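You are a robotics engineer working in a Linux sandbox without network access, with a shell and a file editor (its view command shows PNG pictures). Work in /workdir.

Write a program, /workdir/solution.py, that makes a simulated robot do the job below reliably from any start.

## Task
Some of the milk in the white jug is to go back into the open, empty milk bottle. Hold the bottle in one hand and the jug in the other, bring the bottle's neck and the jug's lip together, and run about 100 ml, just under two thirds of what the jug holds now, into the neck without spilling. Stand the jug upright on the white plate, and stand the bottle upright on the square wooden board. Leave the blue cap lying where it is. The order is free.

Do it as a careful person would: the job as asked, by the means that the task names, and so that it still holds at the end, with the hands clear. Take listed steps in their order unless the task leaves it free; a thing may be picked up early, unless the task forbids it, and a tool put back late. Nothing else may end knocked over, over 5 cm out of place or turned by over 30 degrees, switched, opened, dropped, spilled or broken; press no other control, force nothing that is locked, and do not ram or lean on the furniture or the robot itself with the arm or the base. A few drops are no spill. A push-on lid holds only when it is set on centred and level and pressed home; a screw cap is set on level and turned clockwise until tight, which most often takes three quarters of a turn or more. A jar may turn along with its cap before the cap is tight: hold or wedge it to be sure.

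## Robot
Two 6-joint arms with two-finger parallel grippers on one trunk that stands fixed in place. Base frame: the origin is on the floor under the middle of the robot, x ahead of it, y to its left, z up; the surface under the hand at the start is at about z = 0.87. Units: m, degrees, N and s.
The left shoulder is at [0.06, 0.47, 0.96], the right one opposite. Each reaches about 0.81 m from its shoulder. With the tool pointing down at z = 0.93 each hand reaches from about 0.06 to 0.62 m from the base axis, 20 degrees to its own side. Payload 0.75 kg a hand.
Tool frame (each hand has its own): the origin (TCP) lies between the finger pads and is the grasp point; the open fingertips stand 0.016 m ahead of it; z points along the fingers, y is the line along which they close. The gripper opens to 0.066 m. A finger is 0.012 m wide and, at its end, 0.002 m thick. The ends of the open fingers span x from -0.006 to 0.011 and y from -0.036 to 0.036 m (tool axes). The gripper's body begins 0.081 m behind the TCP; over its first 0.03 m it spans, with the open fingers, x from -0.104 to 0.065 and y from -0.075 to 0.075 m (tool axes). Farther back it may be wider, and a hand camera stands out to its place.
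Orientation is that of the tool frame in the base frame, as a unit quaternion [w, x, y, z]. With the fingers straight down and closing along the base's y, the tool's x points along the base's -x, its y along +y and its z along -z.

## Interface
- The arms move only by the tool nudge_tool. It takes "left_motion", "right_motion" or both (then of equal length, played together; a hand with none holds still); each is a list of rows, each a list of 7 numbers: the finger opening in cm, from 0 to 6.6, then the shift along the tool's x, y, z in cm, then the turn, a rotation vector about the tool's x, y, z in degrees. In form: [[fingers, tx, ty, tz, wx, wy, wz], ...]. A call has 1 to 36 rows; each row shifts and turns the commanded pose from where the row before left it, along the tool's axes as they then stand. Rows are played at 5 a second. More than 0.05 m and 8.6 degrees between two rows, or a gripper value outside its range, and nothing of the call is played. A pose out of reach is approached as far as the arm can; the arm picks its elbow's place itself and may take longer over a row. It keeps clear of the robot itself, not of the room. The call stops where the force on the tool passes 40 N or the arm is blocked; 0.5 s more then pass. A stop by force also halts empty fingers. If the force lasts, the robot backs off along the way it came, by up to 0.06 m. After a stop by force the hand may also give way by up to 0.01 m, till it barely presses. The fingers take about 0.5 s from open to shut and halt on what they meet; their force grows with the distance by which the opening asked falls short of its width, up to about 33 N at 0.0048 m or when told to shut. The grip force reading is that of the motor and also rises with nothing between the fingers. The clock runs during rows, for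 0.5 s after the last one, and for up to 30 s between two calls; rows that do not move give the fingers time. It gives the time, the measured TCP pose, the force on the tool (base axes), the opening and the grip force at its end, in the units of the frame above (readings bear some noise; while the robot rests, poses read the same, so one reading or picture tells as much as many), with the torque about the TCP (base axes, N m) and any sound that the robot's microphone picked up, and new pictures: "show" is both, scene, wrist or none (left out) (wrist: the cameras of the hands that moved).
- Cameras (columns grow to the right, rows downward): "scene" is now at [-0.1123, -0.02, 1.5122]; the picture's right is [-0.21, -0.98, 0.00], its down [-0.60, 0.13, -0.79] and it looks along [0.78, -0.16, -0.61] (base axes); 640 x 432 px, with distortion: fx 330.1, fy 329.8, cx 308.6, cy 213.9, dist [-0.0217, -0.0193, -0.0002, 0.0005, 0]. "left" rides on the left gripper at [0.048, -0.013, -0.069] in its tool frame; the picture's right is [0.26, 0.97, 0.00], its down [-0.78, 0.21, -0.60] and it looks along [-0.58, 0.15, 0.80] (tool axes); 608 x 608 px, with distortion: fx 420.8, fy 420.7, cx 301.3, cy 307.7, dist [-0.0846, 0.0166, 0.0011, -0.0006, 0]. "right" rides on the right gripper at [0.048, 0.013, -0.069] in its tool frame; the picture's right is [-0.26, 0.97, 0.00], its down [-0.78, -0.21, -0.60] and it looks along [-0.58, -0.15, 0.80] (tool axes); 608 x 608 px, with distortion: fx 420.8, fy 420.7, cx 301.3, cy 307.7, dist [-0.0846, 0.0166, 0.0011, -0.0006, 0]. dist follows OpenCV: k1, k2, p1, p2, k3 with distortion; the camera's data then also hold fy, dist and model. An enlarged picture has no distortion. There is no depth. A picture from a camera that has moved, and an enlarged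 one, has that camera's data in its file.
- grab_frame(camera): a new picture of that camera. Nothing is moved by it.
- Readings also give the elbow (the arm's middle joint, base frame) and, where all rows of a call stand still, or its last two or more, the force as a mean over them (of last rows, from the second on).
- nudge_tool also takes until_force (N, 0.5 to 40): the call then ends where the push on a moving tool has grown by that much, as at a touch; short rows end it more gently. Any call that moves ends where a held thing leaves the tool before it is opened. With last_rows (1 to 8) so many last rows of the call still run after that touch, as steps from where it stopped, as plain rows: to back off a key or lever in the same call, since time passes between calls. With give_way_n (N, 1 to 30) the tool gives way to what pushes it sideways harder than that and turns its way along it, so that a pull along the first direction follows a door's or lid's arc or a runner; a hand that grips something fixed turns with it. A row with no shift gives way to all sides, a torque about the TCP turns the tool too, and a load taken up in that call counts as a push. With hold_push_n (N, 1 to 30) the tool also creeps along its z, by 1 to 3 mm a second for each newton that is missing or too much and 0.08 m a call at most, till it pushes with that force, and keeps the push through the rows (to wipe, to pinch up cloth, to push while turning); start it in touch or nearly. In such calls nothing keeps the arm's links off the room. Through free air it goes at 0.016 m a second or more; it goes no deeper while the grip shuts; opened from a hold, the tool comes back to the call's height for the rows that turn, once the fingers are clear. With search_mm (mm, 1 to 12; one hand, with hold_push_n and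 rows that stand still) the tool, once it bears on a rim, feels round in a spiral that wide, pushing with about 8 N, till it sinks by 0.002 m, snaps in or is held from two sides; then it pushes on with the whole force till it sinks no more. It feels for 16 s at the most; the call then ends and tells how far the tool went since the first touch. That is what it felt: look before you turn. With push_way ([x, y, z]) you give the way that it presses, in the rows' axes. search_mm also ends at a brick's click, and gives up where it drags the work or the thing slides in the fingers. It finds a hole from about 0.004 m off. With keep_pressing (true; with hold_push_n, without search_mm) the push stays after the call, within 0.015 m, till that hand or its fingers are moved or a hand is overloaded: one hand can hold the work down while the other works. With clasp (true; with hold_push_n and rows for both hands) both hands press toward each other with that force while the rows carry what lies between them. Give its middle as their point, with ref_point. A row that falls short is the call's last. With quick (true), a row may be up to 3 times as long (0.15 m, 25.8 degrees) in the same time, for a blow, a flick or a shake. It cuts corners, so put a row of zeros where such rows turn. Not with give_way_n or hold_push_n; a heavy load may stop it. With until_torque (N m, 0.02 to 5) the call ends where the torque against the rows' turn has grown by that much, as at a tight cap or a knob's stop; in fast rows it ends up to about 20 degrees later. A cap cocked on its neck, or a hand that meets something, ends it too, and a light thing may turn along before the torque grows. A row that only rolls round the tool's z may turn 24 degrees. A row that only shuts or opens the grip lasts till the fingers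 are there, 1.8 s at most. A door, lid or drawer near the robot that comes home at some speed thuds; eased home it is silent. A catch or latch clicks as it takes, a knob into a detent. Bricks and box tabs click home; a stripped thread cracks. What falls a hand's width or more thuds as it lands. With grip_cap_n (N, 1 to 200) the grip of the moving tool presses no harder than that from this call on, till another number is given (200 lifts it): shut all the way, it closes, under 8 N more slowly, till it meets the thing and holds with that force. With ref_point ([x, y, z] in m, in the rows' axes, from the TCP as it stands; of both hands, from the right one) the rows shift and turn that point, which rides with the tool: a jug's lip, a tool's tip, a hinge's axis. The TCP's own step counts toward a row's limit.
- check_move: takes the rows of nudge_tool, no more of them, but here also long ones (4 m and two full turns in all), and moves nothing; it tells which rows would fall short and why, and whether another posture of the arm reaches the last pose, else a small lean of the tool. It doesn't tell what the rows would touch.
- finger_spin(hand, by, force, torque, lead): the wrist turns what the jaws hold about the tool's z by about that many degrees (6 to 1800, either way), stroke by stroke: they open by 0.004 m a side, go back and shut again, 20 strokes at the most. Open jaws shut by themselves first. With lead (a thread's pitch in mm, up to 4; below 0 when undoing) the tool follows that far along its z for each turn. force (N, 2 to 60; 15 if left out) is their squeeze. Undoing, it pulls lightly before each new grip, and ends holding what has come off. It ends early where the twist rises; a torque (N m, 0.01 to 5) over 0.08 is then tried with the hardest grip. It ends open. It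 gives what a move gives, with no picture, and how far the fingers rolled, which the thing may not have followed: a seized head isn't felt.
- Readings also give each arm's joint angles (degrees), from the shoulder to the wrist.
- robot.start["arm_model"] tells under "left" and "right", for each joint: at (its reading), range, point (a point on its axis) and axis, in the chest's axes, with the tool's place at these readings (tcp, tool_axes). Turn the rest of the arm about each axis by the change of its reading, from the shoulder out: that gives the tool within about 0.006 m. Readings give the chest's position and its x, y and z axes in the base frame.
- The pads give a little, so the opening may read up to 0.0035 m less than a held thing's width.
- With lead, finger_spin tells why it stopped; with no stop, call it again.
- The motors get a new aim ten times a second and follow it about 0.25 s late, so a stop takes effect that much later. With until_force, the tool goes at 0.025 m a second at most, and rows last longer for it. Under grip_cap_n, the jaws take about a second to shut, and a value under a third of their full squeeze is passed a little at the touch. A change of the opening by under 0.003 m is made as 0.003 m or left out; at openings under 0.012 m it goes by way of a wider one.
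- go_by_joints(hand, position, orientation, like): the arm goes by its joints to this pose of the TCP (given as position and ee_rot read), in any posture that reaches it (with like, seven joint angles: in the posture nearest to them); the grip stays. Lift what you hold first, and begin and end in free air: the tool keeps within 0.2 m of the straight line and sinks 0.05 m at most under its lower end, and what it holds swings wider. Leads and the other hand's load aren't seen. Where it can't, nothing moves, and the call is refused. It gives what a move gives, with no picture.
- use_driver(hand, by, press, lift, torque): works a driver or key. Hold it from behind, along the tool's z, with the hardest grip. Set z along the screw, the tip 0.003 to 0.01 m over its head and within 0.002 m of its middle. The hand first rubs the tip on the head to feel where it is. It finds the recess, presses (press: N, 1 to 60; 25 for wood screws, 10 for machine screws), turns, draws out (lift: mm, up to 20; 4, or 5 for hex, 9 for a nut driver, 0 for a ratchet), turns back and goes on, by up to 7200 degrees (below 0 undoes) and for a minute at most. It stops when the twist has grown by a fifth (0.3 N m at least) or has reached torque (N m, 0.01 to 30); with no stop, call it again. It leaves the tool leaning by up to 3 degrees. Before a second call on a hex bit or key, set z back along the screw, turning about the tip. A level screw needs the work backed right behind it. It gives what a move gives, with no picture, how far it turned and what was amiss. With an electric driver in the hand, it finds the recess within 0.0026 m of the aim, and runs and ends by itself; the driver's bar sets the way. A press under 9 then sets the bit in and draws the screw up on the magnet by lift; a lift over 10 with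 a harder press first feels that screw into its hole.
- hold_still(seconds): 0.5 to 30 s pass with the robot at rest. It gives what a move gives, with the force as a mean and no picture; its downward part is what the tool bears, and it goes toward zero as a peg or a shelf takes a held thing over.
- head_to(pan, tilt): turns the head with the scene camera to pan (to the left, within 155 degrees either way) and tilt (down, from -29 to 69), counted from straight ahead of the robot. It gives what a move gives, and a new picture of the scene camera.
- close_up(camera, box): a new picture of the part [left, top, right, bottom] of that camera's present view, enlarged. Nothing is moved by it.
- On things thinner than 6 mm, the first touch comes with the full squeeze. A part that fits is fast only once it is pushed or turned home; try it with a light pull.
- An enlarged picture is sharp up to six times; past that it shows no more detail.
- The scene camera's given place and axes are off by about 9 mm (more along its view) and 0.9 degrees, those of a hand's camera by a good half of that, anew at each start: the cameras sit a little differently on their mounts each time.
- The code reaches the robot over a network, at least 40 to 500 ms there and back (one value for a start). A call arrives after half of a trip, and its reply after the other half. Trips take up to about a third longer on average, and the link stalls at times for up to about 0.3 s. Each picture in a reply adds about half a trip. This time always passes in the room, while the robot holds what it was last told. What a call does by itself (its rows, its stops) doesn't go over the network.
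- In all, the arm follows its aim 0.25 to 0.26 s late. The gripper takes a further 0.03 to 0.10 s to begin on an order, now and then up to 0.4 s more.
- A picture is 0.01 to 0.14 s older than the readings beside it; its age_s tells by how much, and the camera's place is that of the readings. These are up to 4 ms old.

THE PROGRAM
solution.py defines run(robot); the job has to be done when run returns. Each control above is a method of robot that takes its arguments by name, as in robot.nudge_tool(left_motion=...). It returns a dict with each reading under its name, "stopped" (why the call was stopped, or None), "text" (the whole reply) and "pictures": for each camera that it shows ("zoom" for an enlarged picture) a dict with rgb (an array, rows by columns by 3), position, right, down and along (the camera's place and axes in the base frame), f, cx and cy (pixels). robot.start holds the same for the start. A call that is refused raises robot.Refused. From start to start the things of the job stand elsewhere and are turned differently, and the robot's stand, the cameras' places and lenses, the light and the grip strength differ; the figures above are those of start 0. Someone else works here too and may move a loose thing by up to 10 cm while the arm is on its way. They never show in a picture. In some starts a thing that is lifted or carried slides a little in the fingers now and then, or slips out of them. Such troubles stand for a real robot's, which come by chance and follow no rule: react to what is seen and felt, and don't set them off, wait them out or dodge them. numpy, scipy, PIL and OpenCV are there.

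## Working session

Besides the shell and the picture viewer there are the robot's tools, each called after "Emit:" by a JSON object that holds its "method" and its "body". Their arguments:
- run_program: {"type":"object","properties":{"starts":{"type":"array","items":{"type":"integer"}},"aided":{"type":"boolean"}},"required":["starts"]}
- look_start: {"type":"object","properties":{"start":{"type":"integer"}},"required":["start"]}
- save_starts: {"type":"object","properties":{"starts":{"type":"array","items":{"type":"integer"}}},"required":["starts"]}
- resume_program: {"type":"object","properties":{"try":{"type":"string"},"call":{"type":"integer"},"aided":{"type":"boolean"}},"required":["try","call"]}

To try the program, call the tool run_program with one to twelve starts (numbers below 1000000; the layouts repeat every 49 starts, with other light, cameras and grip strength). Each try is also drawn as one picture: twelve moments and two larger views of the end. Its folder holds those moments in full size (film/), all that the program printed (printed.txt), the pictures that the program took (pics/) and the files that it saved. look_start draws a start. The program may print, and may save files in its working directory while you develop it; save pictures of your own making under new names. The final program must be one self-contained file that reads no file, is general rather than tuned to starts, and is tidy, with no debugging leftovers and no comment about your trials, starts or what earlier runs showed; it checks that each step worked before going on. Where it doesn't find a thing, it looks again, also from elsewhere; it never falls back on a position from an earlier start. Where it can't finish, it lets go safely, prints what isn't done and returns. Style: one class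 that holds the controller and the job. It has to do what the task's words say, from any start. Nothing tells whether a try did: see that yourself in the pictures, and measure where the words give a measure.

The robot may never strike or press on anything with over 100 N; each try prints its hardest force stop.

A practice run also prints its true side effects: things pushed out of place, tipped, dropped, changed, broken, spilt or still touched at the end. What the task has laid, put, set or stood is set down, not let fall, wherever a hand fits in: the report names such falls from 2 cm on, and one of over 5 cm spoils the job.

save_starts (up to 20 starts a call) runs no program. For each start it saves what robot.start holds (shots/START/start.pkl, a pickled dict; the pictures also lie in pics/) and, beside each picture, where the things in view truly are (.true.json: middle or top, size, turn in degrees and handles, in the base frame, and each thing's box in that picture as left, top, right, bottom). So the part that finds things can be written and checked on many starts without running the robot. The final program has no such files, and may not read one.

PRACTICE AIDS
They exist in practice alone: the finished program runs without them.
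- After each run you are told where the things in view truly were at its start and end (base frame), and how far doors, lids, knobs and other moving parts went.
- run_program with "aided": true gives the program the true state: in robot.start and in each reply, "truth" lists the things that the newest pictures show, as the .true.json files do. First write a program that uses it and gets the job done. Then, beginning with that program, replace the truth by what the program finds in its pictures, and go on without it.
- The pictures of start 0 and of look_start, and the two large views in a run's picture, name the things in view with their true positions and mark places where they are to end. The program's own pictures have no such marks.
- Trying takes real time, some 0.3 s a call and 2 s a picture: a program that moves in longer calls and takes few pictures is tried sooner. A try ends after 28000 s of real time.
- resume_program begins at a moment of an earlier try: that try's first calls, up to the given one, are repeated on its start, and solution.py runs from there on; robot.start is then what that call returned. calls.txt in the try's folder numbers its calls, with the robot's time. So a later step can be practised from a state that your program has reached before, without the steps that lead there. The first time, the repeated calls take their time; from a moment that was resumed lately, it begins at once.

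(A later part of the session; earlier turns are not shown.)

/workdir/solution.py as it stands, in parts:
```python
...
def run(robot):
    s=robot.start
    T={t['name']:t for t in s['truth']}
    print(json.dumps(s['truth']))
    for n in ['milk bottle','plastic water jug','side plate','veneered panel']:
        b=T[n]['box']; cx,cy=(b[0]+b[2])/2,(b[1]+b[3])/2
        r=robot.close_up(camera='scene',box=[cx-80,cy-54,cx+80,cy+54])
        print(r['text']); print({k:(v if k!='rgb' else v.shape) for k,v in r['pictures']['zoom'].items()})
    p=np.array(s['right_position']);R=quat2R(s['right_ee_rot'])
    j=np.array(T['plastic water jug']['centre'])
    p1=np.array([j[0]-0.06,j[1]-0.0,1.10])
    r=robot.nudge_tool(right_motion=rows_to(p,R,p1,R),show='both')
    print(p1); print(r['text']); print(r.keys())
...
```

Emit:
{"method": "run_program", "body": {"starts": [0], "aided": true}}

```text
start 0: the program crashed; ended at 0 s after 0 calls; force stops 0; side effects: none; picture: runs/004_start0/film.png
truly, at the start (base frame, m): milk bottle middle [0.485, -0.002, 0.991], turned 132.0 degrees; plastic water jug middle [0.352, -0.271, 0.935], turned 56.0 degrees; side plate middle [0.58, -0.233, 0.88], turned 93.0 degrees; veneered panel middle [0.473, 0.248, 0.879], turned -70.0 degrees; dish cloth middle [0.382, -0.468, 0.871], its own corners [[0.476, -0.567, 0.871], [0.482, -0.379, 0.871], [0.294, -0.372, 0.871], [0.288, -0.56, 0.871]], 100% lying open; sandwich press switch middle [0.529, 0.49, 0.898], turned to -7.0 degrees (shut -7.0, open 7.0); packet of digestives middle [0.569, -0.48, 0.903], turned -100.0 degrees; sandwich press plate middle [0.643, 0.6, 0.963], turned to -0.0 degrees (shut 0.0, open 100.0)
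truly, at the end (base frame, m): milk bottle middle [0.485, -0.002, 0.991], turned 132.0 degrees; plastic water jug middle [0.352, -0.271, 0.935], turned 56.0 degrees; side plate middle [0.58, -0.233, 0.88], turned 93.0 degrees; veneered panel middle [0.473, 0.248, 0.879], turned -70.0 degrees; dish cloth middle [0.382, -0.468, 0.871], its own corners [[0.476, -0.567, 0.871], [0.482, -0.379, 0.871], [0.294, -0.372, 0.871], [0.288, -0.56, 0.871]], 100% lying open; sandwich press switch middle [0.529, 0.49, 0.898], turned to -7.0 degrees (shut -7.0, open 7.0); packet of digestives middle [0.569, -0.48, 0.903], turned -100.0 degrees; sandwich press plate middle [0.643, 0.6, 0.963], turned to -0.0 degrees (shut 0.0, open 100.0)
truly, parts that move: sandwich press switch turns from -7 (shut) to 7 (open) degrees: -7 at the start, -7 to -7 on the way, -7 at the end; sandwich press plate turns from 0 (shut) to 100 (open) degrees: -0 at the start, -0 to -0 on the way, -0 at the end
[{"name": "milk bottle", "centre": [0.485, -0.002, 0.991], "size": [0.118, 0.092, 0.243], "yaw": 132.0, "tilt": 0, "foot_top_z": [0.87, 1.113], "handles": [[0.456, 0.03, 1.017]]}, {"name": "plastic water jug", "centre": [0.352, -0.271, 0.935], "size": [0.137, 0.098, 0.13], "yaw": 56.0, "tilt": 0, "foot_top_z": [0.87, 1.0], "handles": [[0.386, -0.22, 0.944]]}, {"name": "side plate", "centre": [0.58, -0.233, 0.88], "size": [0.2, 0.197, 0.02], "yaw": 93.0, "tilt": 0, "foot_top_z": [0.87, 0.89]}, {"name": "veneered panel", "centre": [0.473, 0.248, 0.879], "size": [0.16, 0.16, 0.018], "yaw": -70.0, "tilt": 0, "foot_top_z": [0.87, 0.888]}, {"name": "dish cloth", "centre": [0.382, -0.468, 0.871], "corners": [[0.288, -0.56, 0.871], [0.476, -0.567, 0.871], [0.482, -0.379, 0.871], [0.294, -0.372, 0.871]], "top_z":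 0.872, "own_corners": [[0.476, -0.567, 0.871], [0.482, -0.379, 0.871], [0.294, -0.372, 0.871], [0.288, -0.56, 0.871]], "lies_open": 1.0}, {"name": "sandwich press switch", "centre": [0.529, 0.49, 0.898], "handles": [[0.527, 0.49, 0.891]], "moves": "turns", "axis": [0.0, -1.0, 0.0], "pivot": [0.531, 0.49, 0.898], "now": -7.0, "shut_open": [-7.0, 7.0]}, {"name": "packet of digestives", "centre": [0.569, -0.48, 0.903], "size": [0.215, 0.064, 0.067], "yaw": -100.0, "tilt": 2, "foot_top_z": [0.869, 0.938]}, {"name": "sandwich press plate", "centre": [0.643, 0.6, 0.963], "handles": [[0.483, 0.6, 0.955]], "moves": "turns", "axis": [0.0, 1.0, 0.0], "pivot": [0.784, 0.6, 0.941], "now": -0.0, "shut_open": [0.0, 100.0]}]
Traceback (most recent call last):
  File "solution.py", line 20, in run
    b=T[n]['box']; cx,cy=(b[0]+b[2])/2,(b[1]+b[3])/2
      ~~~~^^^^^^^
KeyError: 'box'
```

```bash
cd /workdir; python3 - <<'EOF'
s=open('solution.py').read()
s=s.replace("    print(json.dumps(s['truth']))\n","")
s=s.replace("b=T[n]['box']; cx,cy=(b[0]+b[2])/2,(b[1]+b[3])/2","c=s['pictures']['scene']; d=np.array(T[n]['centre'])-c['position']; cx=int(c['cx']+c['f']*(d@c['right'])/(d@c['along'])); cy=int(c['cy']+c['f']*(d@c['down'])/(d@c['along']))")
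open('solution.py','w').write(s)
EOF
```

```text
(no output)
```

Emit:
{"method": "run_program", "body": {"starts": [0], "aided": true}}

```text
start 0: the program ran to its end; ended at 30 s after 36 calls; force stops 0; side effects: none; picture: runs/005_start0/film.png
truly, at the start (base frame, m): milk bottle middle [0.485, -0.002, 0.991], turned 132.0 degrees; plastic water jug middle [0.352, -0.271, 0.935], turned 56.0 degrees; side plate middle [0.58, -0.233, 0.88], turned 93.0 degrees; veneered panel middle [0.473, 0.248, 0.879], turned -70.0 degrees; dish cloth middle [0.382, -0.468, 0.871], its own corners [[0.476, -0.567, 0.871], [0.482, -0.379, 0.871], [0.294, -0.372, 0.871], [0.288, -0.56, 0.871]], 100% lying open; sandwich press switch middle [0.529, 0.49, 0.898], turned to -7.0 degrees (shut -7.0, open 7.0); packet of digestives middle [0.569, -0.48, 0.903], turned -100.0 degrees; sandwich press plate middle [0.643, 0.6, 0.963], turned to -0.0 degrees (shut 0.0, open 100.0)
truly, at the end (base frame, m): milk bottle middle [0.485, -0.002, 0.991], turned 132.0 degrees; plastic water jug middle [0.352, -0.271, 0.935], turned 56.0 degrees; side plate middle [0.58, -0.233, 0.88], turned 93.0 degrees; veneered panel middle [0.473, 0.248, 0.879], turned -70.0 degrees; dish cloth middle [0.382, -0.468, 0.871], its own corners [[0.476, -0.567, 0.871], [0.482, -0.379, 0.871], [0.294, -0.372, 0.871], [0.288, -0.56, 0.871]], 100% lying open; lid middle [0.32, 0.03, 0.877], turned 90.0 degrees; packet of digestives middle [0.569, -0.48, 0.903], turned -100.0 degrees; kitchen scale tare button middle [0.624, 0.225, 0.889], slid to -0.0 (shut 0.0, open 0.002)
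truly, parts that move: sandwich press switch turns from -7 (shut) to 7 (open) degrees: -7 at the start, -7 to -7 on the way, -7 at the end; sandwich press plate turns from 0 (shut) to 100 (open) degrees: -0 at the start, -0 to -0 on the way, -0 at the end; kitchen scale tare button slides from 0 (shut) to 2 (open) mm: -0 at the start, -0 to -0 on the way, -0 at the end
andles': [[0.527, 0.49, 0.891]], 'moves': 'turns', 'axis': [0.0, -1.0, 0.0], 'pivot': [0.531, 0.49, 0.898], 'now': -7.0, 'shut_open': [-7.0, 7.0]}, {'name': 'lid', 'centre': [0.32, 0.03, 0.877], 'size': [0.042, 0.042, 0.014], 'yaw': 90.0, 'tilt': 0, 'foot_top_z': [0.87, 0.884]}, {'name': 'packet of digestives', 'centre': [0.569, -0.48, 0.903], 'size': [0.215, 0.064, 0.067], 'yaw': -100.0, 'tilt': 2, 'foot_top_z': [0.869, 0.938]}, {'name': 'sandwich press plate', 'centre': [0.643, 0.6, 0.963], 'handles': [[0.483, 0.6, 0.955]], 'moves': 'turns', 'axis': [0.0, 1.0, 0.0], 'pivot': [0.784, 0.6, 0.941], 'now': -0.0, 'shut_open': [0.0, 100.0]}], 'pictures': {}}
time: 25.3
left_position: [0.3003, 0.47, 1.1577]
left_ee_rot: [-0.005, -0.001, 1.0, 0.0]
left_wrist_force: [-0.2, -0.6, -0.5]
left_mean force: [-0.4, -0.16, -0.33]
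left_torque: [0.06, -0.05, 0.02]
left_width: 0.0659
left_gripper_force: 0.1
left_joint angles: [0.0, -19.2, 0.0, 90.8, 0.0, 109.0, 0.1]
left_elbow: [0.018, 0.4701, 1.2628]
right_position: [0.2941, -0.2693, 1.0944]
right_ee_rot: [-0.006, 0.003, 1.0, -0.008]
right_wrist_force: [8.3, 8.4, 6.7]
right_mean force: [8.86, 8.29, 7.12]
right_torque: [-0.38, 0.22, -0.03]
right_width: 0.0
right_gripper_force: 25.7
right_joint angles: [40.7, -8.7, 0.0, 93.2, -0.2, 96.6, 41.0]
right_elbow: [0.07, -0.461, 1.2658]
right joints allow a turn about the tool's z of: [130.0, -210.0]
chest position: [-0.0, 0.0002, 0.9599]
chest axes: [[1.0, 0.0, 0.0], [0.0, 1.0, 0.0], [0.0, 0.0, 1.0]]
head pan, tilt: [-11.9, 37.5]
[0.365 0.058 1.19 ]
time: 29.6
left_position: [0.3486, 0.161, 1.18]
left_ee_rot: [-0.004, -0.001, 1.0, 0.005]
left_wrist_force: [-15.4, 17.7, -19.0]
left_torque: [-0.15, -0.11, -0.04]
left_width: 0.0659
left_gripper_force: 0.1
left_joint angles: [47.0, 24.8, 0.0, 30.2, 0.0, 125.9, 47.0]
left_elbow: [0.183, 0.3391, 1.2068]
left hand out of reach, approached as far as the arm can: row 11 (row 11: joint 5 at its end (1 is at the shoulder); short by 0.015 m and 0.0 degrees)
right_position: [0.2936, -0.2694, 1.0948]
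right_ee_rot: [-0.006, 0.002, 1.0, -0.008]
right_wrist_force: [3.7, 2.4, -1.3]
right_torque: [0.24, -0.12, 0.05]
right_width: 0.0659
right_gripper_force: 0.1
right_joint angles: [40.8, -8.7, 0.0, 93.2, -0.2, 96.7, 41.0]
right_elbow: [0.07, -0.461, 1.2658]
left joints allow a turn about the tool's z of: [220.0, -120.0]
chest position: [-0.0, 0.0002, 0.9599]
chest axes: [[1.0, 0.0, 0.0], [0.0, 1.0, 0.0], [0.0, 0.0, 1.0]]
head pan, tilt: [-11.9, 37.5]
```

```bash
cd /workdir/runs/005_start0; ls . pics film; cut -c1-330 printed.txt | grep -v -E '^(left_|chest|head|right_(torque|elbow|gripper|width))' | head -90; head -5 calls.txt | cut -c1-200
```

```text
.:
calls.txt
film
film.png
pics
printed.txt
solution.py

film:
00_0s.png
01_2s.png
02_2s.png
03_8s.png
04_13s.png
05_13s.png
06_18s.png
07_18s.png
08_24s.png
09_30s.png
10_30s.png
11_30s.png

pics:
000_left.json
000_left.png
000_right.json
000_right.png
000_scene.json
000_scene.png
001_zoom.json
001_zoom.png
002_zoom.json
002_zoom.png
003_zoom.json
003_zoom.png
004_zoom.json
004_zoom.png
005_right.json
005_right.png
005_scene.json
005_scene.png
038_right.json
038_right.png
040_left.json
040_left.png
040_scene.json
040_scene.png
3.97 times; it has an f, cx and cy of its own
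{'position': array([-0.1123, -0.02  ,  1.5122]), 'right': array([-0.206 , -0.9785,  0.    ]), 'down': array([-0.5959,  0.1254, -0.7932]), 'along': array([ 0.7762, -0.1634, -0.6089]), 'f': 1311.6, 'cx': 562.7, 'cy': 116.8, 'age_s': 0.042, 'rgb': (435, 640, 3)}
3.97 times; it has an f, cx and cy of its own
{'position': array([-0.1123, -0.02  ,  1.5122]), 'right': array([-0.206 , -0.9786,  0.    ]), 'down': array([-0.5959,  0.1254, -0.7932]), 'along': array([ 0.7762, -0.1634, -0.6089]), 'f': 1309.3, 'cx': 58.2, 'cy': -42.9, 'age_s': 0.032, 'rgb': (435, 640, 3)}
3.99 times; it has an f, cx and cy of its own
{'position': array([-0.1123, -0.02  ,  1.5122]), 'right': array([-0.206 , -0.9786,  0.    ]), 'down': array([-0.5959,  0.1254, -0.7932]), 'along': array([ 0.7762, -0.1634, -0.6089]), 'f': 1316.9, 'cx': 230.3, 'cy': 132.9, 'age_s': 0.022, 'rgb': (435, 640, 3)}
3.84 times; it has an f, cx and cy of its own
{'position': array([-0.1123, -0.02  ,  1.5122]), 'right': array([-0.206 , -0.9785,  0.    ]), 'down': array([-0.5959,  0.1254, -0.7932]), 'along': array([ 0.7762, -0.1634, -0.6089]), 'f': 1268.4, 'cx': 946.1, 'cy': -86.1, 'age_s': 0.046, 'rgb': (435, 640, 3)}
[ 0.292 -0.271  1.1  ]
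time: 2.3
right_position: [0.2901, -0.2744, 1.1005]
right_ee_rot: [-0.003, 0.002, 1.0, -0.005]
right_wrist_force: [-8.0, -6.5, -5.9]
right_joint angles: [40.5, -10.1, 0.0, 93.5, -0.2, 97.2, 40.7]
right joints allow a turn about the tool's z of: [130.0, -210.0]
dict_keys(['stopped', 'text', 'time', 'left_position', 'left_ee_rot', 'left_wrist_force', 'left_torque', 'left_width', 'left_gripper_force', 'left_joint angles', 'left_elbow', 'right_position', 'right_ee_rot', 'right_wrist_force', 'right_torque', 'right_width', 'right_gripper_force', 'right_joint angles', 'right_elbow', "right j
[0.29, -0.2736, 1.1005] [-0.003, 0.002, 1.0, -0.005] 3.4
[0.2901, -0.2734, 1.1007] [-0.002, 0.002, 1.0, -0.004] 4.3
[0.2903, -0.2733, 1.1008] [-0.002, 0.002, 1.0, -0.004] 5.3
[0.2905, -0.2713, 1.1001] [-0.003, 0.002, 1.0, -0.005] 6.0
[0.2906, -0.2702, 1.1003] [-0.002, 0.002, 1.0, -0.004] 6.8
[0.2899, -0.2682, 1.0996] [-0.003, 0.002, 1.0, -0.005] 7.6
[0.2908, -0.2654, 1.0992] [-0.003, 0.002, 1.0, -0.005] 8.3
[0.2908, -0.264, 1.0992] [-0.002, 0.001, 1.0, -0.005] 9.1
[0.2906, -0.2615, 1.0997] [-0.002, 0.002, 1.0, -0.004] 9.9
[0.2909, -0.2613, 1.0999] [-0.002, 0.002, 1.0, -0.004] 10.6
[0.2919, -0.2624, 1.1] [-0.002, 0.002, 1.0, -0.004] 11.4
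[0.2925, -0.2633, 1.0994] [-0.002, 0.002, 1.0, -0.004] 12.2
[0.2923, -0.2652, 1.0975] [-0.004, 0.002, 1.0, -0.007] 12.9
[0.2928, -0.2672, 1.0961] [-0.006, 0.003, 1.0, -0.009] 13.7
[0.2935, -0.2689, 1.0947] [-0.008, 0.003, 1.0, -0.01] 14.5
[0.2935, -0.269, 1.0947] [-0.008, 0.003, 1.0, -0.01] 15.2
[0.2931, -0.2695, 1.0955] [-0.009, 0.003, 1.0, -0.01] 16.0
[0.2934, -0.2692, 1.0982] [-0.007, 0.003, 1.0, -0.009] 16.8
[0.2929, -0.2696, 1.1004] [-0.008, 0.003, 1.0, -0.01] 17.5
[0.2933, -0.2701, 1.1021] [-0.007, 0.002, 1.0, -0.009] 18.3
[0.293, -0.2698, 1.1055] [-0.007, 0.002, 1.0, -0.009] 19.1
[0.293, -0.2698, 1.1057] [-0.007, 0.002, 1.0, -0.009] 19.8
[0.2933, -0.2696, 1.1053] [-0.006, 0.003, 1.0, -0.008] 20.6
[0.2936, -0.2694, 1.1028] [-0.006, 0.003, 1.0, -0.008] 21.4
[0.294, -0.2693, 1.1009] [-0.005, 0.003, 1.0, -0.007] 22.1
[0.2936, -0.2693, 1.0979] [-0.007, 0.002, 1.0, -0.009] 22.9
[0.2938, -0.2693, 1.096] [-0.006, 0.003, 1.0, -0.008] 23.6
{'stopped': None, 'text': 'right hand would fall short: row 2 (row 2: the arm is stretched; short by 0.313 m and 0.0 degrees; no clear posture reaches the last pose from here)', 'right hand would fall short': 'row 2 (row 2: the arm is stretched; short by 0.313 m and 0.0 degrees; no clear posture reaches the last pose from here)'
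time: 25.3
right_position: [0.2941, -0.2693, 1.0944]
right_ee_rot: [-0.006, 0.003, 1.0, -0.008]
right_wrist_force: [8.3, 8.4, 6.7]
right_mean force: [8.86, 8.29, 7.12]
right_joint angles: [40.7, -8.7, 0.0, 93.2, -0.2, 96.6, 41.0]
right joints allow a turn about the tool's z of: [130.0, -210.0]
[0.365 0.058 1.19 ]
time: 29.6
left hand out of reach, approached as far as the arm can: row 11 (row 11: joint 5 at its end (1 is at the shoulder); short by 0.015 m and 0.0 degrees)
right_position: [0.2936, -0.2694, 1.0948]
right_ee_rot: [-0.006, 0.002, 1.0, -0.008]
right_wrist_force: [3.7, 2.4, -1.3]
right_joint angles: [40.8, -8.7, 0.0, 93.2, -0.2, 96.7, 41.0]
left joints allow a turn about the tool's z of: [220.0, -120.0]
1 0.1 s close_up
2 0.1 s close_up
3 0.2 s close_up
4 0.3 s close_up
5 2.3 s nudge_tool
```

```bash
cd /workdir; cat > dev/mont.py <<'EOF'
import sys
from PIL import Image, ImageDraw
# usage: mont.py out cols scale files...
out,cols,sc=sys.argv[1],int(sys.argv[2]),float(sys.argv[3]); fs=sys.argv[4:]
ims=[Image.open(f).convert('RGB') for f in fs]
ims=[i.resize((int(i.width*sc),int(i.height*sc)),Image.LANCZOS) for i in ims]
w=max(i.width for i in ims);h=max(i.height for i in ims)
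M=Image.new('RGB',(w*cols,h*((len(ims)+cols-1)//cols)))
for k,(i,f) in enumerate(zip(ims,fs)):
    ImageDraw.Draw(i).text((3,3),f.split('/')[-1],fill='yellow')
    M.paste(i,((k%cols)*w,(k//cols)*h))
M.save(out)
EOF
P=runs/005_start0/pics; python3 dev/mont.py dev/v.png 3 1 $P/001_zoom.png $P/002_zoom.png $P/003_zoom.png $P/005_right.png $P/038_right.png $P/040_left.png
```

```text
(no output)
```

View /workdir/dev/v.png

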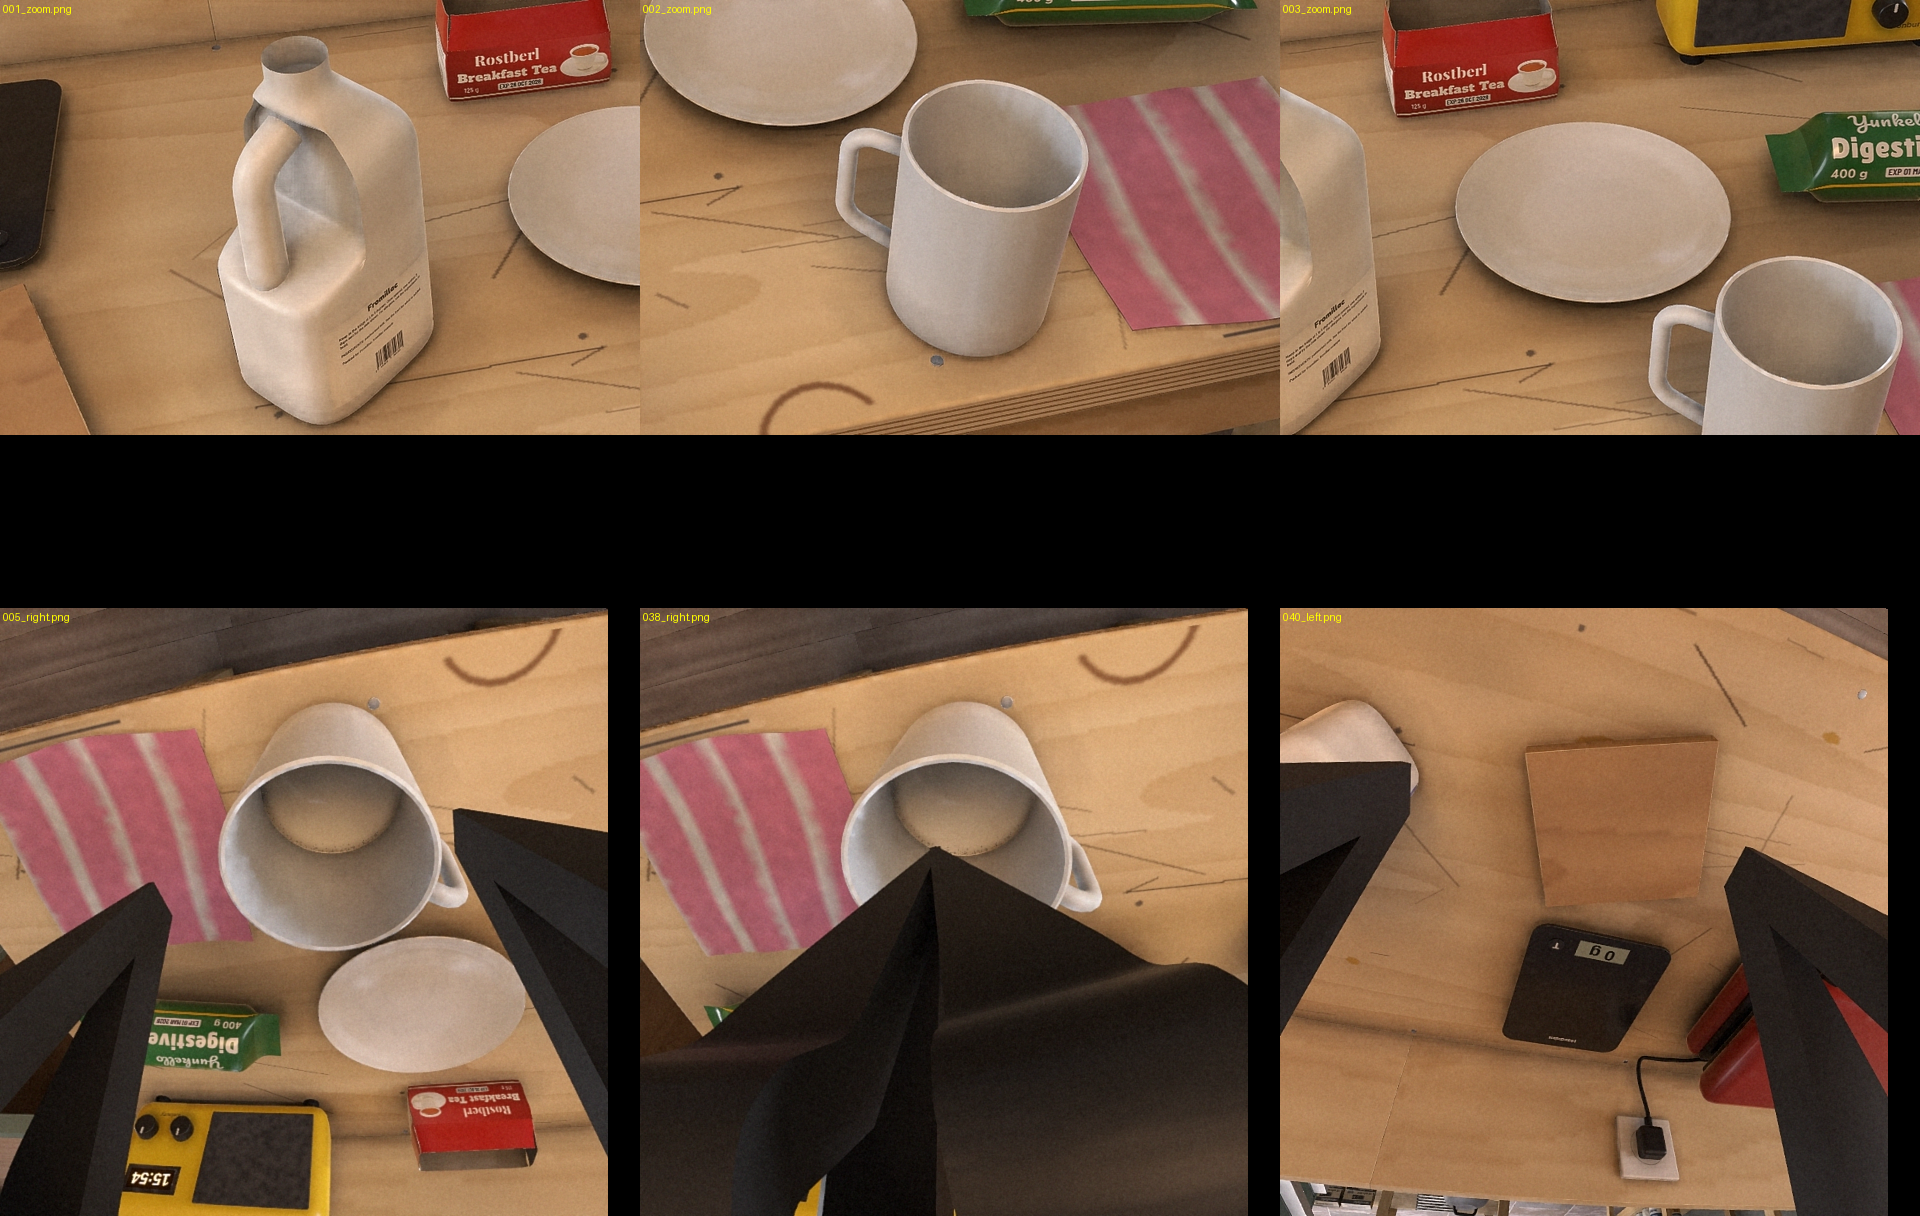

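```bash
cd /workdir; cat > lib.py <<'EOF'
import numpy as np, pickle, json
from scipy.spatial.transform import Rotation as Rot
Z=np.array([0,0,1.0])
def unit(v): v=np.asarray(v,float); return v/np.linalg.norm(v)
def rot(axis,deg): return Rot.from_rotvec(unit(axis)*np.radians(deg)).as_matrix()
def quat2R(q): return Rot.from_quat([q[1],q[2],q[3],q[0]]).as_matrix()
def R2quat(R): q=Rot.from_matrix(R).as_quat(); return [float(q[3]),float(q[0]),float(q[1]),float(q[2])]
def hd(yaw): return np.array([np.cos(np.radians(yaw)),np.sin(np.radians(yaw)),0])
def toolR(yaw,pitch,roll=0):
    "z heads to yaw, pitched down; roll 0: camera beneath, 180: on top"
    z=hd(yaw)*np.cos(np.radians(pitch))-Z*np.sin(np.radians(pitch)); y=hd(yaw+90)
    return np.column_stack([np.cross(y,z),y,z])@rot(Z,roll)
J=[0,1,3,4,5,6]
class Arm:
    def __init__(s,start,hand):
        m=start['arm_model'][hand]; c=np.array(start['chest position']); A=np.array(start['chest axes']).T
        s.at=np.array(m['at'])[J]; s.axis=np.array([unit(A@np.array(m['axis'][i])) for i in J]); s.pt=np.array([c+A@np.array(m['point'][i]) for i in J])
        s.lim=np.array(m['range'])[J]; s.p0=c+A@np.array(m['tcp']); s.R0=Rot.from_matrix(A@np.array(m['tool_axes']).T).as_matrix()
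    def fk(s,q,full=False):
        R=np.eye(3);t=np.zeros(3);ax=[];pt=[]
        for a,p,d in zip(s.axis,s.pt,np.radians(q-s.at)):
            ax.append(R@a);pt.append(R@p+t)
            Q=Rot.from_rotvec(a*d).as_matrix(); t=t+R@(p-Q@p); R=R@Q
        if full: return R@s.p0+t,R@s.R0,np.array(ax),np.array(pt)
        return R@s.p0+t,R@s.R0
    def ik(s,p,R,q,n=60):
        q=np.array(q,float)
        for i in range(n):
            p1,R1,ax,pt=s.fk(q,True)
            e=np.r_[p-p1,0.2*Rot.from_matrix(R@R1.T).as_rotvec()]
            if np.linalg.norm(e)<1e-4: break
            Jm=np.vstack([np.cross(ax,p1-pt).T,0.2*ax.T])
            dq=np.degrees(np.linalg.solve(Jm.T@Jm+1e-4*np.eye(6),Jm.T@e))
            dq*=min(1,20/np.abs(dq).max())
            q=np.clip(q+dq,s.lim[:,0],s.lim[:,1])
        return q,np.linalg.norm(e)
class Bot:
    def __init__(s,robot):
        s.r=robot; s.s=robot.start; s.f={'left':6.6,'right':6.6}; s.log=[]
        s.truth={}
        s.upd(robot.start)
    def upd(s,r):
        if 'left_position' in r: s.s=r
        for t in r.get('truth',[]) or []: s.truth[t['name']]=t
        s.log.append({k:(v if k!='pictures' else v) for k,v in r.items()})
        return r
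    def pose(s,h): return np.array(s.s[h+'_position']),quat2R(s.s[h+'_ee_rot'])
    def q(s,h): return np.array(s.s[h+'_joint angles'])[J]
    def play(s,h,poses,**kw):
        p,R=s.pose(h); rows=[]
        for p1,R1 in poses:
            rows.append([float(x) for x in [s.f[h],*(100*R.T@(p1-p)),*np.degrees(Rot.from_matrix(R.T@R1).as_rotvec())]]); p,R=p1,R1
        for i in range(0,len(rows),36):
            r=s.upd(s.r.nudge_tool(**{h+'_motion':rows[i:i+36]},**kw))
            if r['stopped']: print('STOP',r['stopped']); break
            for l in r['text'].split('\n'):
                if 'out of reach' in l or 'sound' in l: print(l)
        return r
    def move(s,h,p1,R1=None,step=0.03,ang=7,ref=None,fix=0,**kw):
        p0,R0=s.pose(h)
        if R1 is None: R1=R0
        ref=np.zeros(3) if ref is None else ref
        rv=Rot.from_matrix(R0.T@R1).as_rotvec()
        n=int(max(1,np.ceil(np.linalg.norm(p1-p0)/step),np.ceil(np.degrees(np.linalg.norm(rv))/ang)))
        a,b=p0+R0@ref,p1+R1@ref; poses=[]
        for t in np.arange(1,n+1)/n:
            R=R0@Rot.from_rotvec(rv*t).as_matrix(); poses.append((a+(b-a)*t-R@ref,R))
        r=s.play(h,poses,**kw)
        for i in range(fix):
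            p,R=s.pose(h)
            if np.linalg.norm(p-p1)<0.0015: break
            r=s.play(h,[(p1,R1)])
        return r
    def joints(s,h,arm,q1,**kw):
        q0=s.q(h); ts=np.linspace(0,1,200); P=[arm.fk(q0+(q1-q0)*t) for t in ts]
        c=np.cumsum([0]+[max(np.linalg.norm(a[0]-b[0])/0.035,np.degrees(Rot.from_matrix(a[1].T@b[1]).magnitude())/7.5) for a,b in zip(P,P[1:])])
        n=int(np.ceil(c[-1])); 
        return s.play(h,[arm.fk(q0+(q1-q0)*np.interp(k*c[-1]/n,c,ts)) for k in range(1,n+1)],**kw)
    def grip(s,h,f,n=3,**kw):
        s.f[h]=f; return s.upd(s.r.nudge_tool(**{h+'_motion':[[f,0,0,0,0,0,0]]*n},**kw))
    def grab(s,c): return s.upd(s.r.grab_frame(camera=c))['pictures'][c]
    def zoom(s,cam,c,P,half):
        d=np.array(P)-c['position']; z=d@c['along']; u=c['cx']+c['f']*(d@c['right'])/z; v=c['cy']+c['f']*(d@c['down'])/z; hw=half*c['f']/z
        H,W=c['rgb'].shape[:2]; hh=hw*H/W
        b=[max(0,int(u-hw)),max(0,int(v-hh)),min(W,int(u+hw)),min(H,int(v+hh))]
        return s.upd(s.r.close_up(camera=cam,box=b))['pictures']['zoom']
    def show(s,tag,h,name=None):
        p,R=s.pose(h); t=s.truth.get(name,{})
        print(tag,len(s.log)-1,'t',s.s['time'],np.round(p,4),'q',s.q(h),'w',s.s[h+'_width'],'gf',s.s[h+'_gripper_force'],'F',s.s[h+'_wrist_force'],{k:v for k,v in t.items() if k not in('name','size')})
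    def save(s): pickle.dump(s.log,open('log.pkl','wb'))
EOF
cat > dev/reach.py <<'EOF'
import sys; sys.path.insert(0,'/workdir')
from lib import *
np.set_printoptions(precision=1,suppress=True,linewidth=200)
d=pickle.load(open('shots/0/start.pkl','rb')); L=Arm(d,'left'); Rr=Arm(d,'right')
print('left cam on top, neck')
for P in [(0.52,-0.15),(0.53,-0.09),(0.45,0),(0.33,0.14),(0.39,0.46),(0.36,0.3),(0.55,0.22)]:
    az=np.degrees(np.arctan2(P[1]-0.47,P[0]-0.06))
    for pitch in (10,25):
      for off,seed in ((15,[-az,0,90,-60,40,-130]),(-15,[-az,0,90,60,40,130])):
        best=None
        for s2 in (1,-1):
          for s3 in (1,-1):
            sd=np.array(seed,float); sd[3]*=s2; sd[5]*=s3
            q,e=L.ik(np.array([*P,1.107]),toolR(az+off,pitch,180),sd)
            if q[4]>0 and (best is None or e<best[1]): best=(q,e)
        print(P,'az %.0f'%az,pitch,off,best[0],'%.4f'%best[1])
print('right top-down reach')
for z in (0.99,1.03,1.06):
  for pitch in (90,80,70):
    for r in np.arange(0.3,0.75,0.01):
        q,e=Rr.ik(np.array([0.06+r,-0.47,z]),toolR(0,pitch),Rr.at)
        if e>1e-3: print(z,pitch,'max r %.2f'%(r-0.01),q); break
EOF
python3 dev/reach.py
```

```text
left cam on top, neck
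(0.52, -0.15) az -53 10 15 [  58.3   58.2   18.1  -39.8   30.2 -140.9] 0.0065
(0.52, -0.15) az -53 10 -15 [ 48.5  58.2  18.1  39.8  30.2 140.9] 0.0065
(0.52, -0.15) az -53 25 15 [  57.7   49.7   28.2  -24.2   38.6 -153.5] 0.0334
(0.52, -0.15) az -53 25 -15 [ 49.2  49.7  28.2  24.2  38.5 153.4] 0.0334
(0.53, -0.09) az -50 10 15 [  55.4   41.5   49.1  -64.6   22.3 -113.5] 0.0000
(0.53, -0.09) az -50 10 -15 [ 44.6  41.5  49.1  64.6  22.3 113.5] 0.0000
(0.53, -0.09) az -50 25 15 [  54.8   52.1   19.6  -24.7   47.4 -154.1] 0.0001
(0.53, -0.09) az -50 25 -15 [ 45.2  52.1  19.6  24.7  47.4 154. ] 0.0001
(0.45, 0) az -50 10 15 [  57.2   15.6   92.1 -107.1   22.6  -67.6] 0.0000
(0.45, 0) az -50 10 -15 [ 43.4  15.6  92.1 107.1  22.6  67.5] 0.0000
(0.45, 0) az -50 25 15 [  56.5   16.2   81.4  -46.9   26.6 -127. ] 0.0000
(0.45, 0) az -50 25 -15 [ 44.2  16.2  81.4  46.9  26.6 127. ] 0.0000
(0.33, 0.14) az -51 10 15 [  62.9  -17.2  131.3 -113.9   29.5  -57.9] 0.0000
(0.33, 0.14) az -51 10 -15 [ 38.6 -17.2 131.3 114.   29.5  57.8] 0.0000
(0.33, 0.14) az -51 25 15 [  61.3  -17.8  121.8  -61.5   26.5 -109.8] 0.0000
(0.33, 0.14) az -51 25 -15 [ 40.2 -17.9 121.8  61.5  26.4 109.8] 0.0000
(0.39, 0.46) az -2 10 15 [ 21.8 -37.7 145.6 -98.3  34.9 -73. ] 0.0000
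(0.39, 0.46) az -2 10 -15 [-18.2 -37.8 145.6  98.4  34.7  72.9] 0.0000
(0.39, 0.46) az -2 25 15 [  18.6  -37.4  135.6  -57.3   34.7 -113.3] 0.0000
(0.39, 0.46) az -2 25 -15 [-15.  -37.4 135.6  57.2  34.6 113.3] 0.0000
(0.36, 0.3) az -30 10 15 [  47.8  -34.3  143.7 -101.5   33.5  -69.8] 0.0000
(0.36, 0.3) az -30 10 -15 [ 11.4 -34.3 143.7 101.6  33.4  69.7] 0.0000
(0.36, 0.3) az -30 25 15 [  45.   -34.2  133.8  -58.1   32.8 -112.6] 0.0001
(0.36, 0.3) az -30 25 -15 [ 14.2 -34.2 133.8  58.1  32.7 112.6] 0.0001
(0.55, 0.22) az -27 10 15 [  35.1    5.   106.9 -114.7   25.2  -58.8] 0.0000
(0.55, 0.22) az -27 10 -15 [ 19.    5.  107.  114.8  25.1  58.7] 0.0000
(0.55, 0.22) az -27 25 15 [  34.2    4.8   97.2  -55.1   24.6 -117.8] 0.0000
(0.55, 0.22) az -27 25 -15 [ 19.9   4.8  97.2  55.1  24.6 117.8] 0.0000
right top-down reach
0.99 90 max r 0.56 [ -0.   60.3   4.1   0.  115.2  -0.1]
0.99 80 max r 0.59 [ -0.   56.9  11.2   0.  101.5  -0.1]
0.99 70 max r 0.63 [-0.  60.6  5.9  0.  93.1 -0.1]
1.03 90 max r 0.54 [ -0.   55.9   4.6   0.  119.1  -0.1]
1.03 80 max r 0.58 [-0.  46.7 24.1  0.  98.5 -0.1]
1.03 70 max r 0.61 [-0.  53.7 11.2  0.  94.6 -0.1]
1.06 90 max r 0.52 [ -0.   49.2  11.2   0.  119.2  -0.1]
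1.06 80 max r 0.56 [ -0.   46.6  17.5   0.  105.4  -0.1]
1.06 70 max r 0.60 [-0.  47.  18.9  0.  93.6 -0.1]
```

```bash
cd /workdir; cat > solution.py <<'EOF'
import sys,os
print(os.getcwd(),os.listdir('.'))
sys.path.insert(0,'/workdir')
from lib import *
np.set_printoptions(precision=4,suppress=True,linewidth=200)
def run(robot):
    b=Bot(robot); L=Arm(robot.start,'left'); Rr=Arm(robot.start,'right')
    B=b.truth['milk bottle']; Jg=b.truth['plastic water jug']
    neck=np.array([*B['centre'][:2],1.107]); jug=np.array([*Jg['centre'][:2],0.935])-0.0195*hd(Jg['yaw'])
    sc=robot.start['pictures']['scene']
    b.zoom('scene',sc,neck,0.1); b.zoom('scene',sc,jug,0.125)
    az=np.degrees(np.arctan2(neck[1]-0.47,neck[0]-0.06))
    R=toolR(az-15,15,180)
    q,e=L.ik(neck-R[:,2]*0.22,R,[-az,0,110,60,30,110]); print(q,e)
    b.joints('left',L,q); b.show('pre','left')
    for d in (0.22,0.12,0.05):
        b.move('left',neck-R[:,2]*d,R,fix=2); c=b.grab('left'); b.show('d%.2f'%d,'left','milk bottle')
        b.zoom('left',c,neck,0.05)
    b.grab('scene'); b.zoom('scene',sc,neck,0.1)
    # right: look at the jug from the side and from above
    az=np.degrees(np.arctan2(jug[1]+0.47,jug[0]-0.06))
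    R=toolR(az,90)
    b.move('right',jug+Z*0.13-hd(az)*0.03,R,fix=1); c=b.grab('right'); b.show('top','right'); b.zoom('right',c,jug,0.075)
    b.move('right',jug+Z*0.13-hd(az)*0.15,toolR(az,60))
    hp=jug+hd(Jg['yaw'])*0.082+Z*0.03
    R=toolR(Jg['yaw']+180,30)
    for d in (0.10,0.04):
        b.move('right',hp-R[:,2]*d,R,fix=1); c=b.grab('right'); b.show('side','right')
    b.grab('scene'); b.zoom('scene',sc,hp,0.125)
    b.save()
EOF
```

```text
(no output)
```

Emit:
{"method": "run_program", "body": {"starts": [20], "aided": true}}

```text
start 20: the program ran to its end; ended at 23 s after 30 calls; force stops 0; side effects: none; picture: runs/006_start20/film.png
truly, at the start (base frame, m): milk bottle middle [0.508, -0.015, 0.991], turned -164.0 degrees; plastic water jug middle [0.442, -0.303, 0.935], turned -162.0 degrees; side plate middle [0.662, -0.219, 0.88], turned -91.0 degrees; veneered panel middle [0.491, 0.219, 0.879], turned 134.0 degrees; dish cloth middle [0.432, -0.568, 0.871], its own corners [[0.526, -0.667, 0.871], [0.532, -0.479, 0.871], [0.344, -0.472, 0.871], [0.338, -0.66, 0.871]], 100% lying open; sandwich press switch middle [0.579, 0.39, 0.898], turned to -7.0 degrees (shut -7.0, open 7.0); packet of digestives middle [0.619, -0.58, 0.903], turned -100.0 degrees; sandwich press plate middle [0.693, 0.5, 0.963], turned to -0.0 degrees (shut 0.0, open 100.0)
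truly, at the end (base frame, m): milk bottle middle [0.508, -0.015, 0.991], turned -164.0 degrees; plastic water jug middle [0.442, -0.303, 0.935], turned -162.0 degrees; side plate middle [0.662, -0.219, 0.88], turned -91.0 degrees; veneered panel middle [0.491, 0.219, 0.879], turned 134.0 degrees; lid middle [0.37, -0.07, 0.877], turned 90.0 degrees; dish cloth middle [0.432, -0.568, 0.871], its own corners [[0.526, -0.667, 0.871], [0.532, -0.479, 0.871], [0.344, -0.472, 0.871], [0.338, -0.66, 0.871]], 100% lying open; packet of digestives middle [0.619, -0.58, 0.903], turned -100.0 degrees; kitchen scale middle [0.76, 0.18, 0.879], turned -90.0 degrees; sandwich press switch middle [0.579, 0.39, 0.898], turned to -7.0 degrees (shut -7.0, open 7.0); tea box middle [0.82, -0.175, 0.909], turned -90.0 degrees
truly, parts that move: sandwich press switch turns from -7 (shut) to 7 (open) degrees: -7 at the start, -7 to -7 on the way, -7 at the end; sandwich press plate turns from 0 (shut) to 100 (open) degrees: -0 at the start, -0 to -0 on the way, -0 at the end
/workdir/runs/006_start20 ['.link', 'solution.py', 'printed.txt', 'pics']
[ 25.9071 -12.6561 112.2813  77.7703  35.8929  94.1724] 4.550345306287096e-05
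pre 3 t 5.0 [0.4083 0.1736 1.1667] q [ 26.  -13.  112.1  77.3  35.8  94.1] w 0.0659 gf 0.1 F [-1.7, 0.8, 2.2] {}
d0.22 5 t 5.9 [0.4094 0.173  1.1645] q [ 26.  -12.6 112.1  77.7  35.8  94. ] w 0.0659 gf 0.0 F [-0.9, 0.2, 3.1] {'centre': [0.508, -0.015, 0.991], 'yaw': -164.0, 'tilt': 0, 'foot_top_z': [0.87, 1.113], 'handles': [[0.466, -0.027, 1.017]]}
d0.12 10 t 9.4 [0.4549 0.0863 1.1377] q [35.   3.7 99.1 82.4 26.3 91.1] w 0.0659 gf 0.1 F [-6.7, 4.2, -2.0] {'centre': [0.508, -0.015, 0.991], 'yaw': -164.0, 'tilt': 0, 'foot_top_z': [0.87, 1.113], 'handles': [[0.466, -0.027, 1.017]]}
d0.05 14 t 11.9 [0.4863 0.0277 1.1208] q [38.9 15.7 85.9 79.1 22.9 95.2] w 0.0659 gf 0.0 F [-12.5, 11.4, -2.8] {'centre': [0.508, -0.015, 0.991], 'yaw': -164.0, 'tilt': 0, 'foot_top_z': [0.87, 1.113], 'handles': [[0.466, -0.027, 1.017]]}
top 20 t 15.7 [ 0.4338 -0.3078  1.0648] q [23.5  9.4 77.1 -0.2 93.4  0.1] w 0.0659 gf 0.0 F [-16.0, -8.1, -9.7] {}
side 25 t 20.3 [ 0.299  -0.3487  1.0138] q [ 42.3 -48.6 156.  -55.9  25.5  65.1] w 0.0659 gf 0.1 F [5.2, 8.6, 2.1] {}
side 28 t 22.8 [ 0.3499 -0.3331  0.9844] q [ 33.7 -30.3 153.4 -97.1  13.7 105.5] w 0.0659 gf 0.1 F [-8.3, -7.3, -3.6] {}
```

```bash
cd /workdir; P=runs/006_start20/pics; ls $P | grep png | tr '\n' ' '; python3 dev/mont.py dev/v.png 4 0.8 $(ls $P/*.png | grep -v 000_ | grep -v scene | tail -12)
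```

```text
000_left.png 000_right.png 000_scene.png 001_zoom.png 002_zoom.png 006_left.png 007_zoom.png 011_left.png 012_zoom.png 016_left.png 017_zoom.png 018_scene.png 019_zoom.png 022_right.png 023_zoom.png 028_right.png 032_right.png 033_scene.png 034_zoom.png 
```

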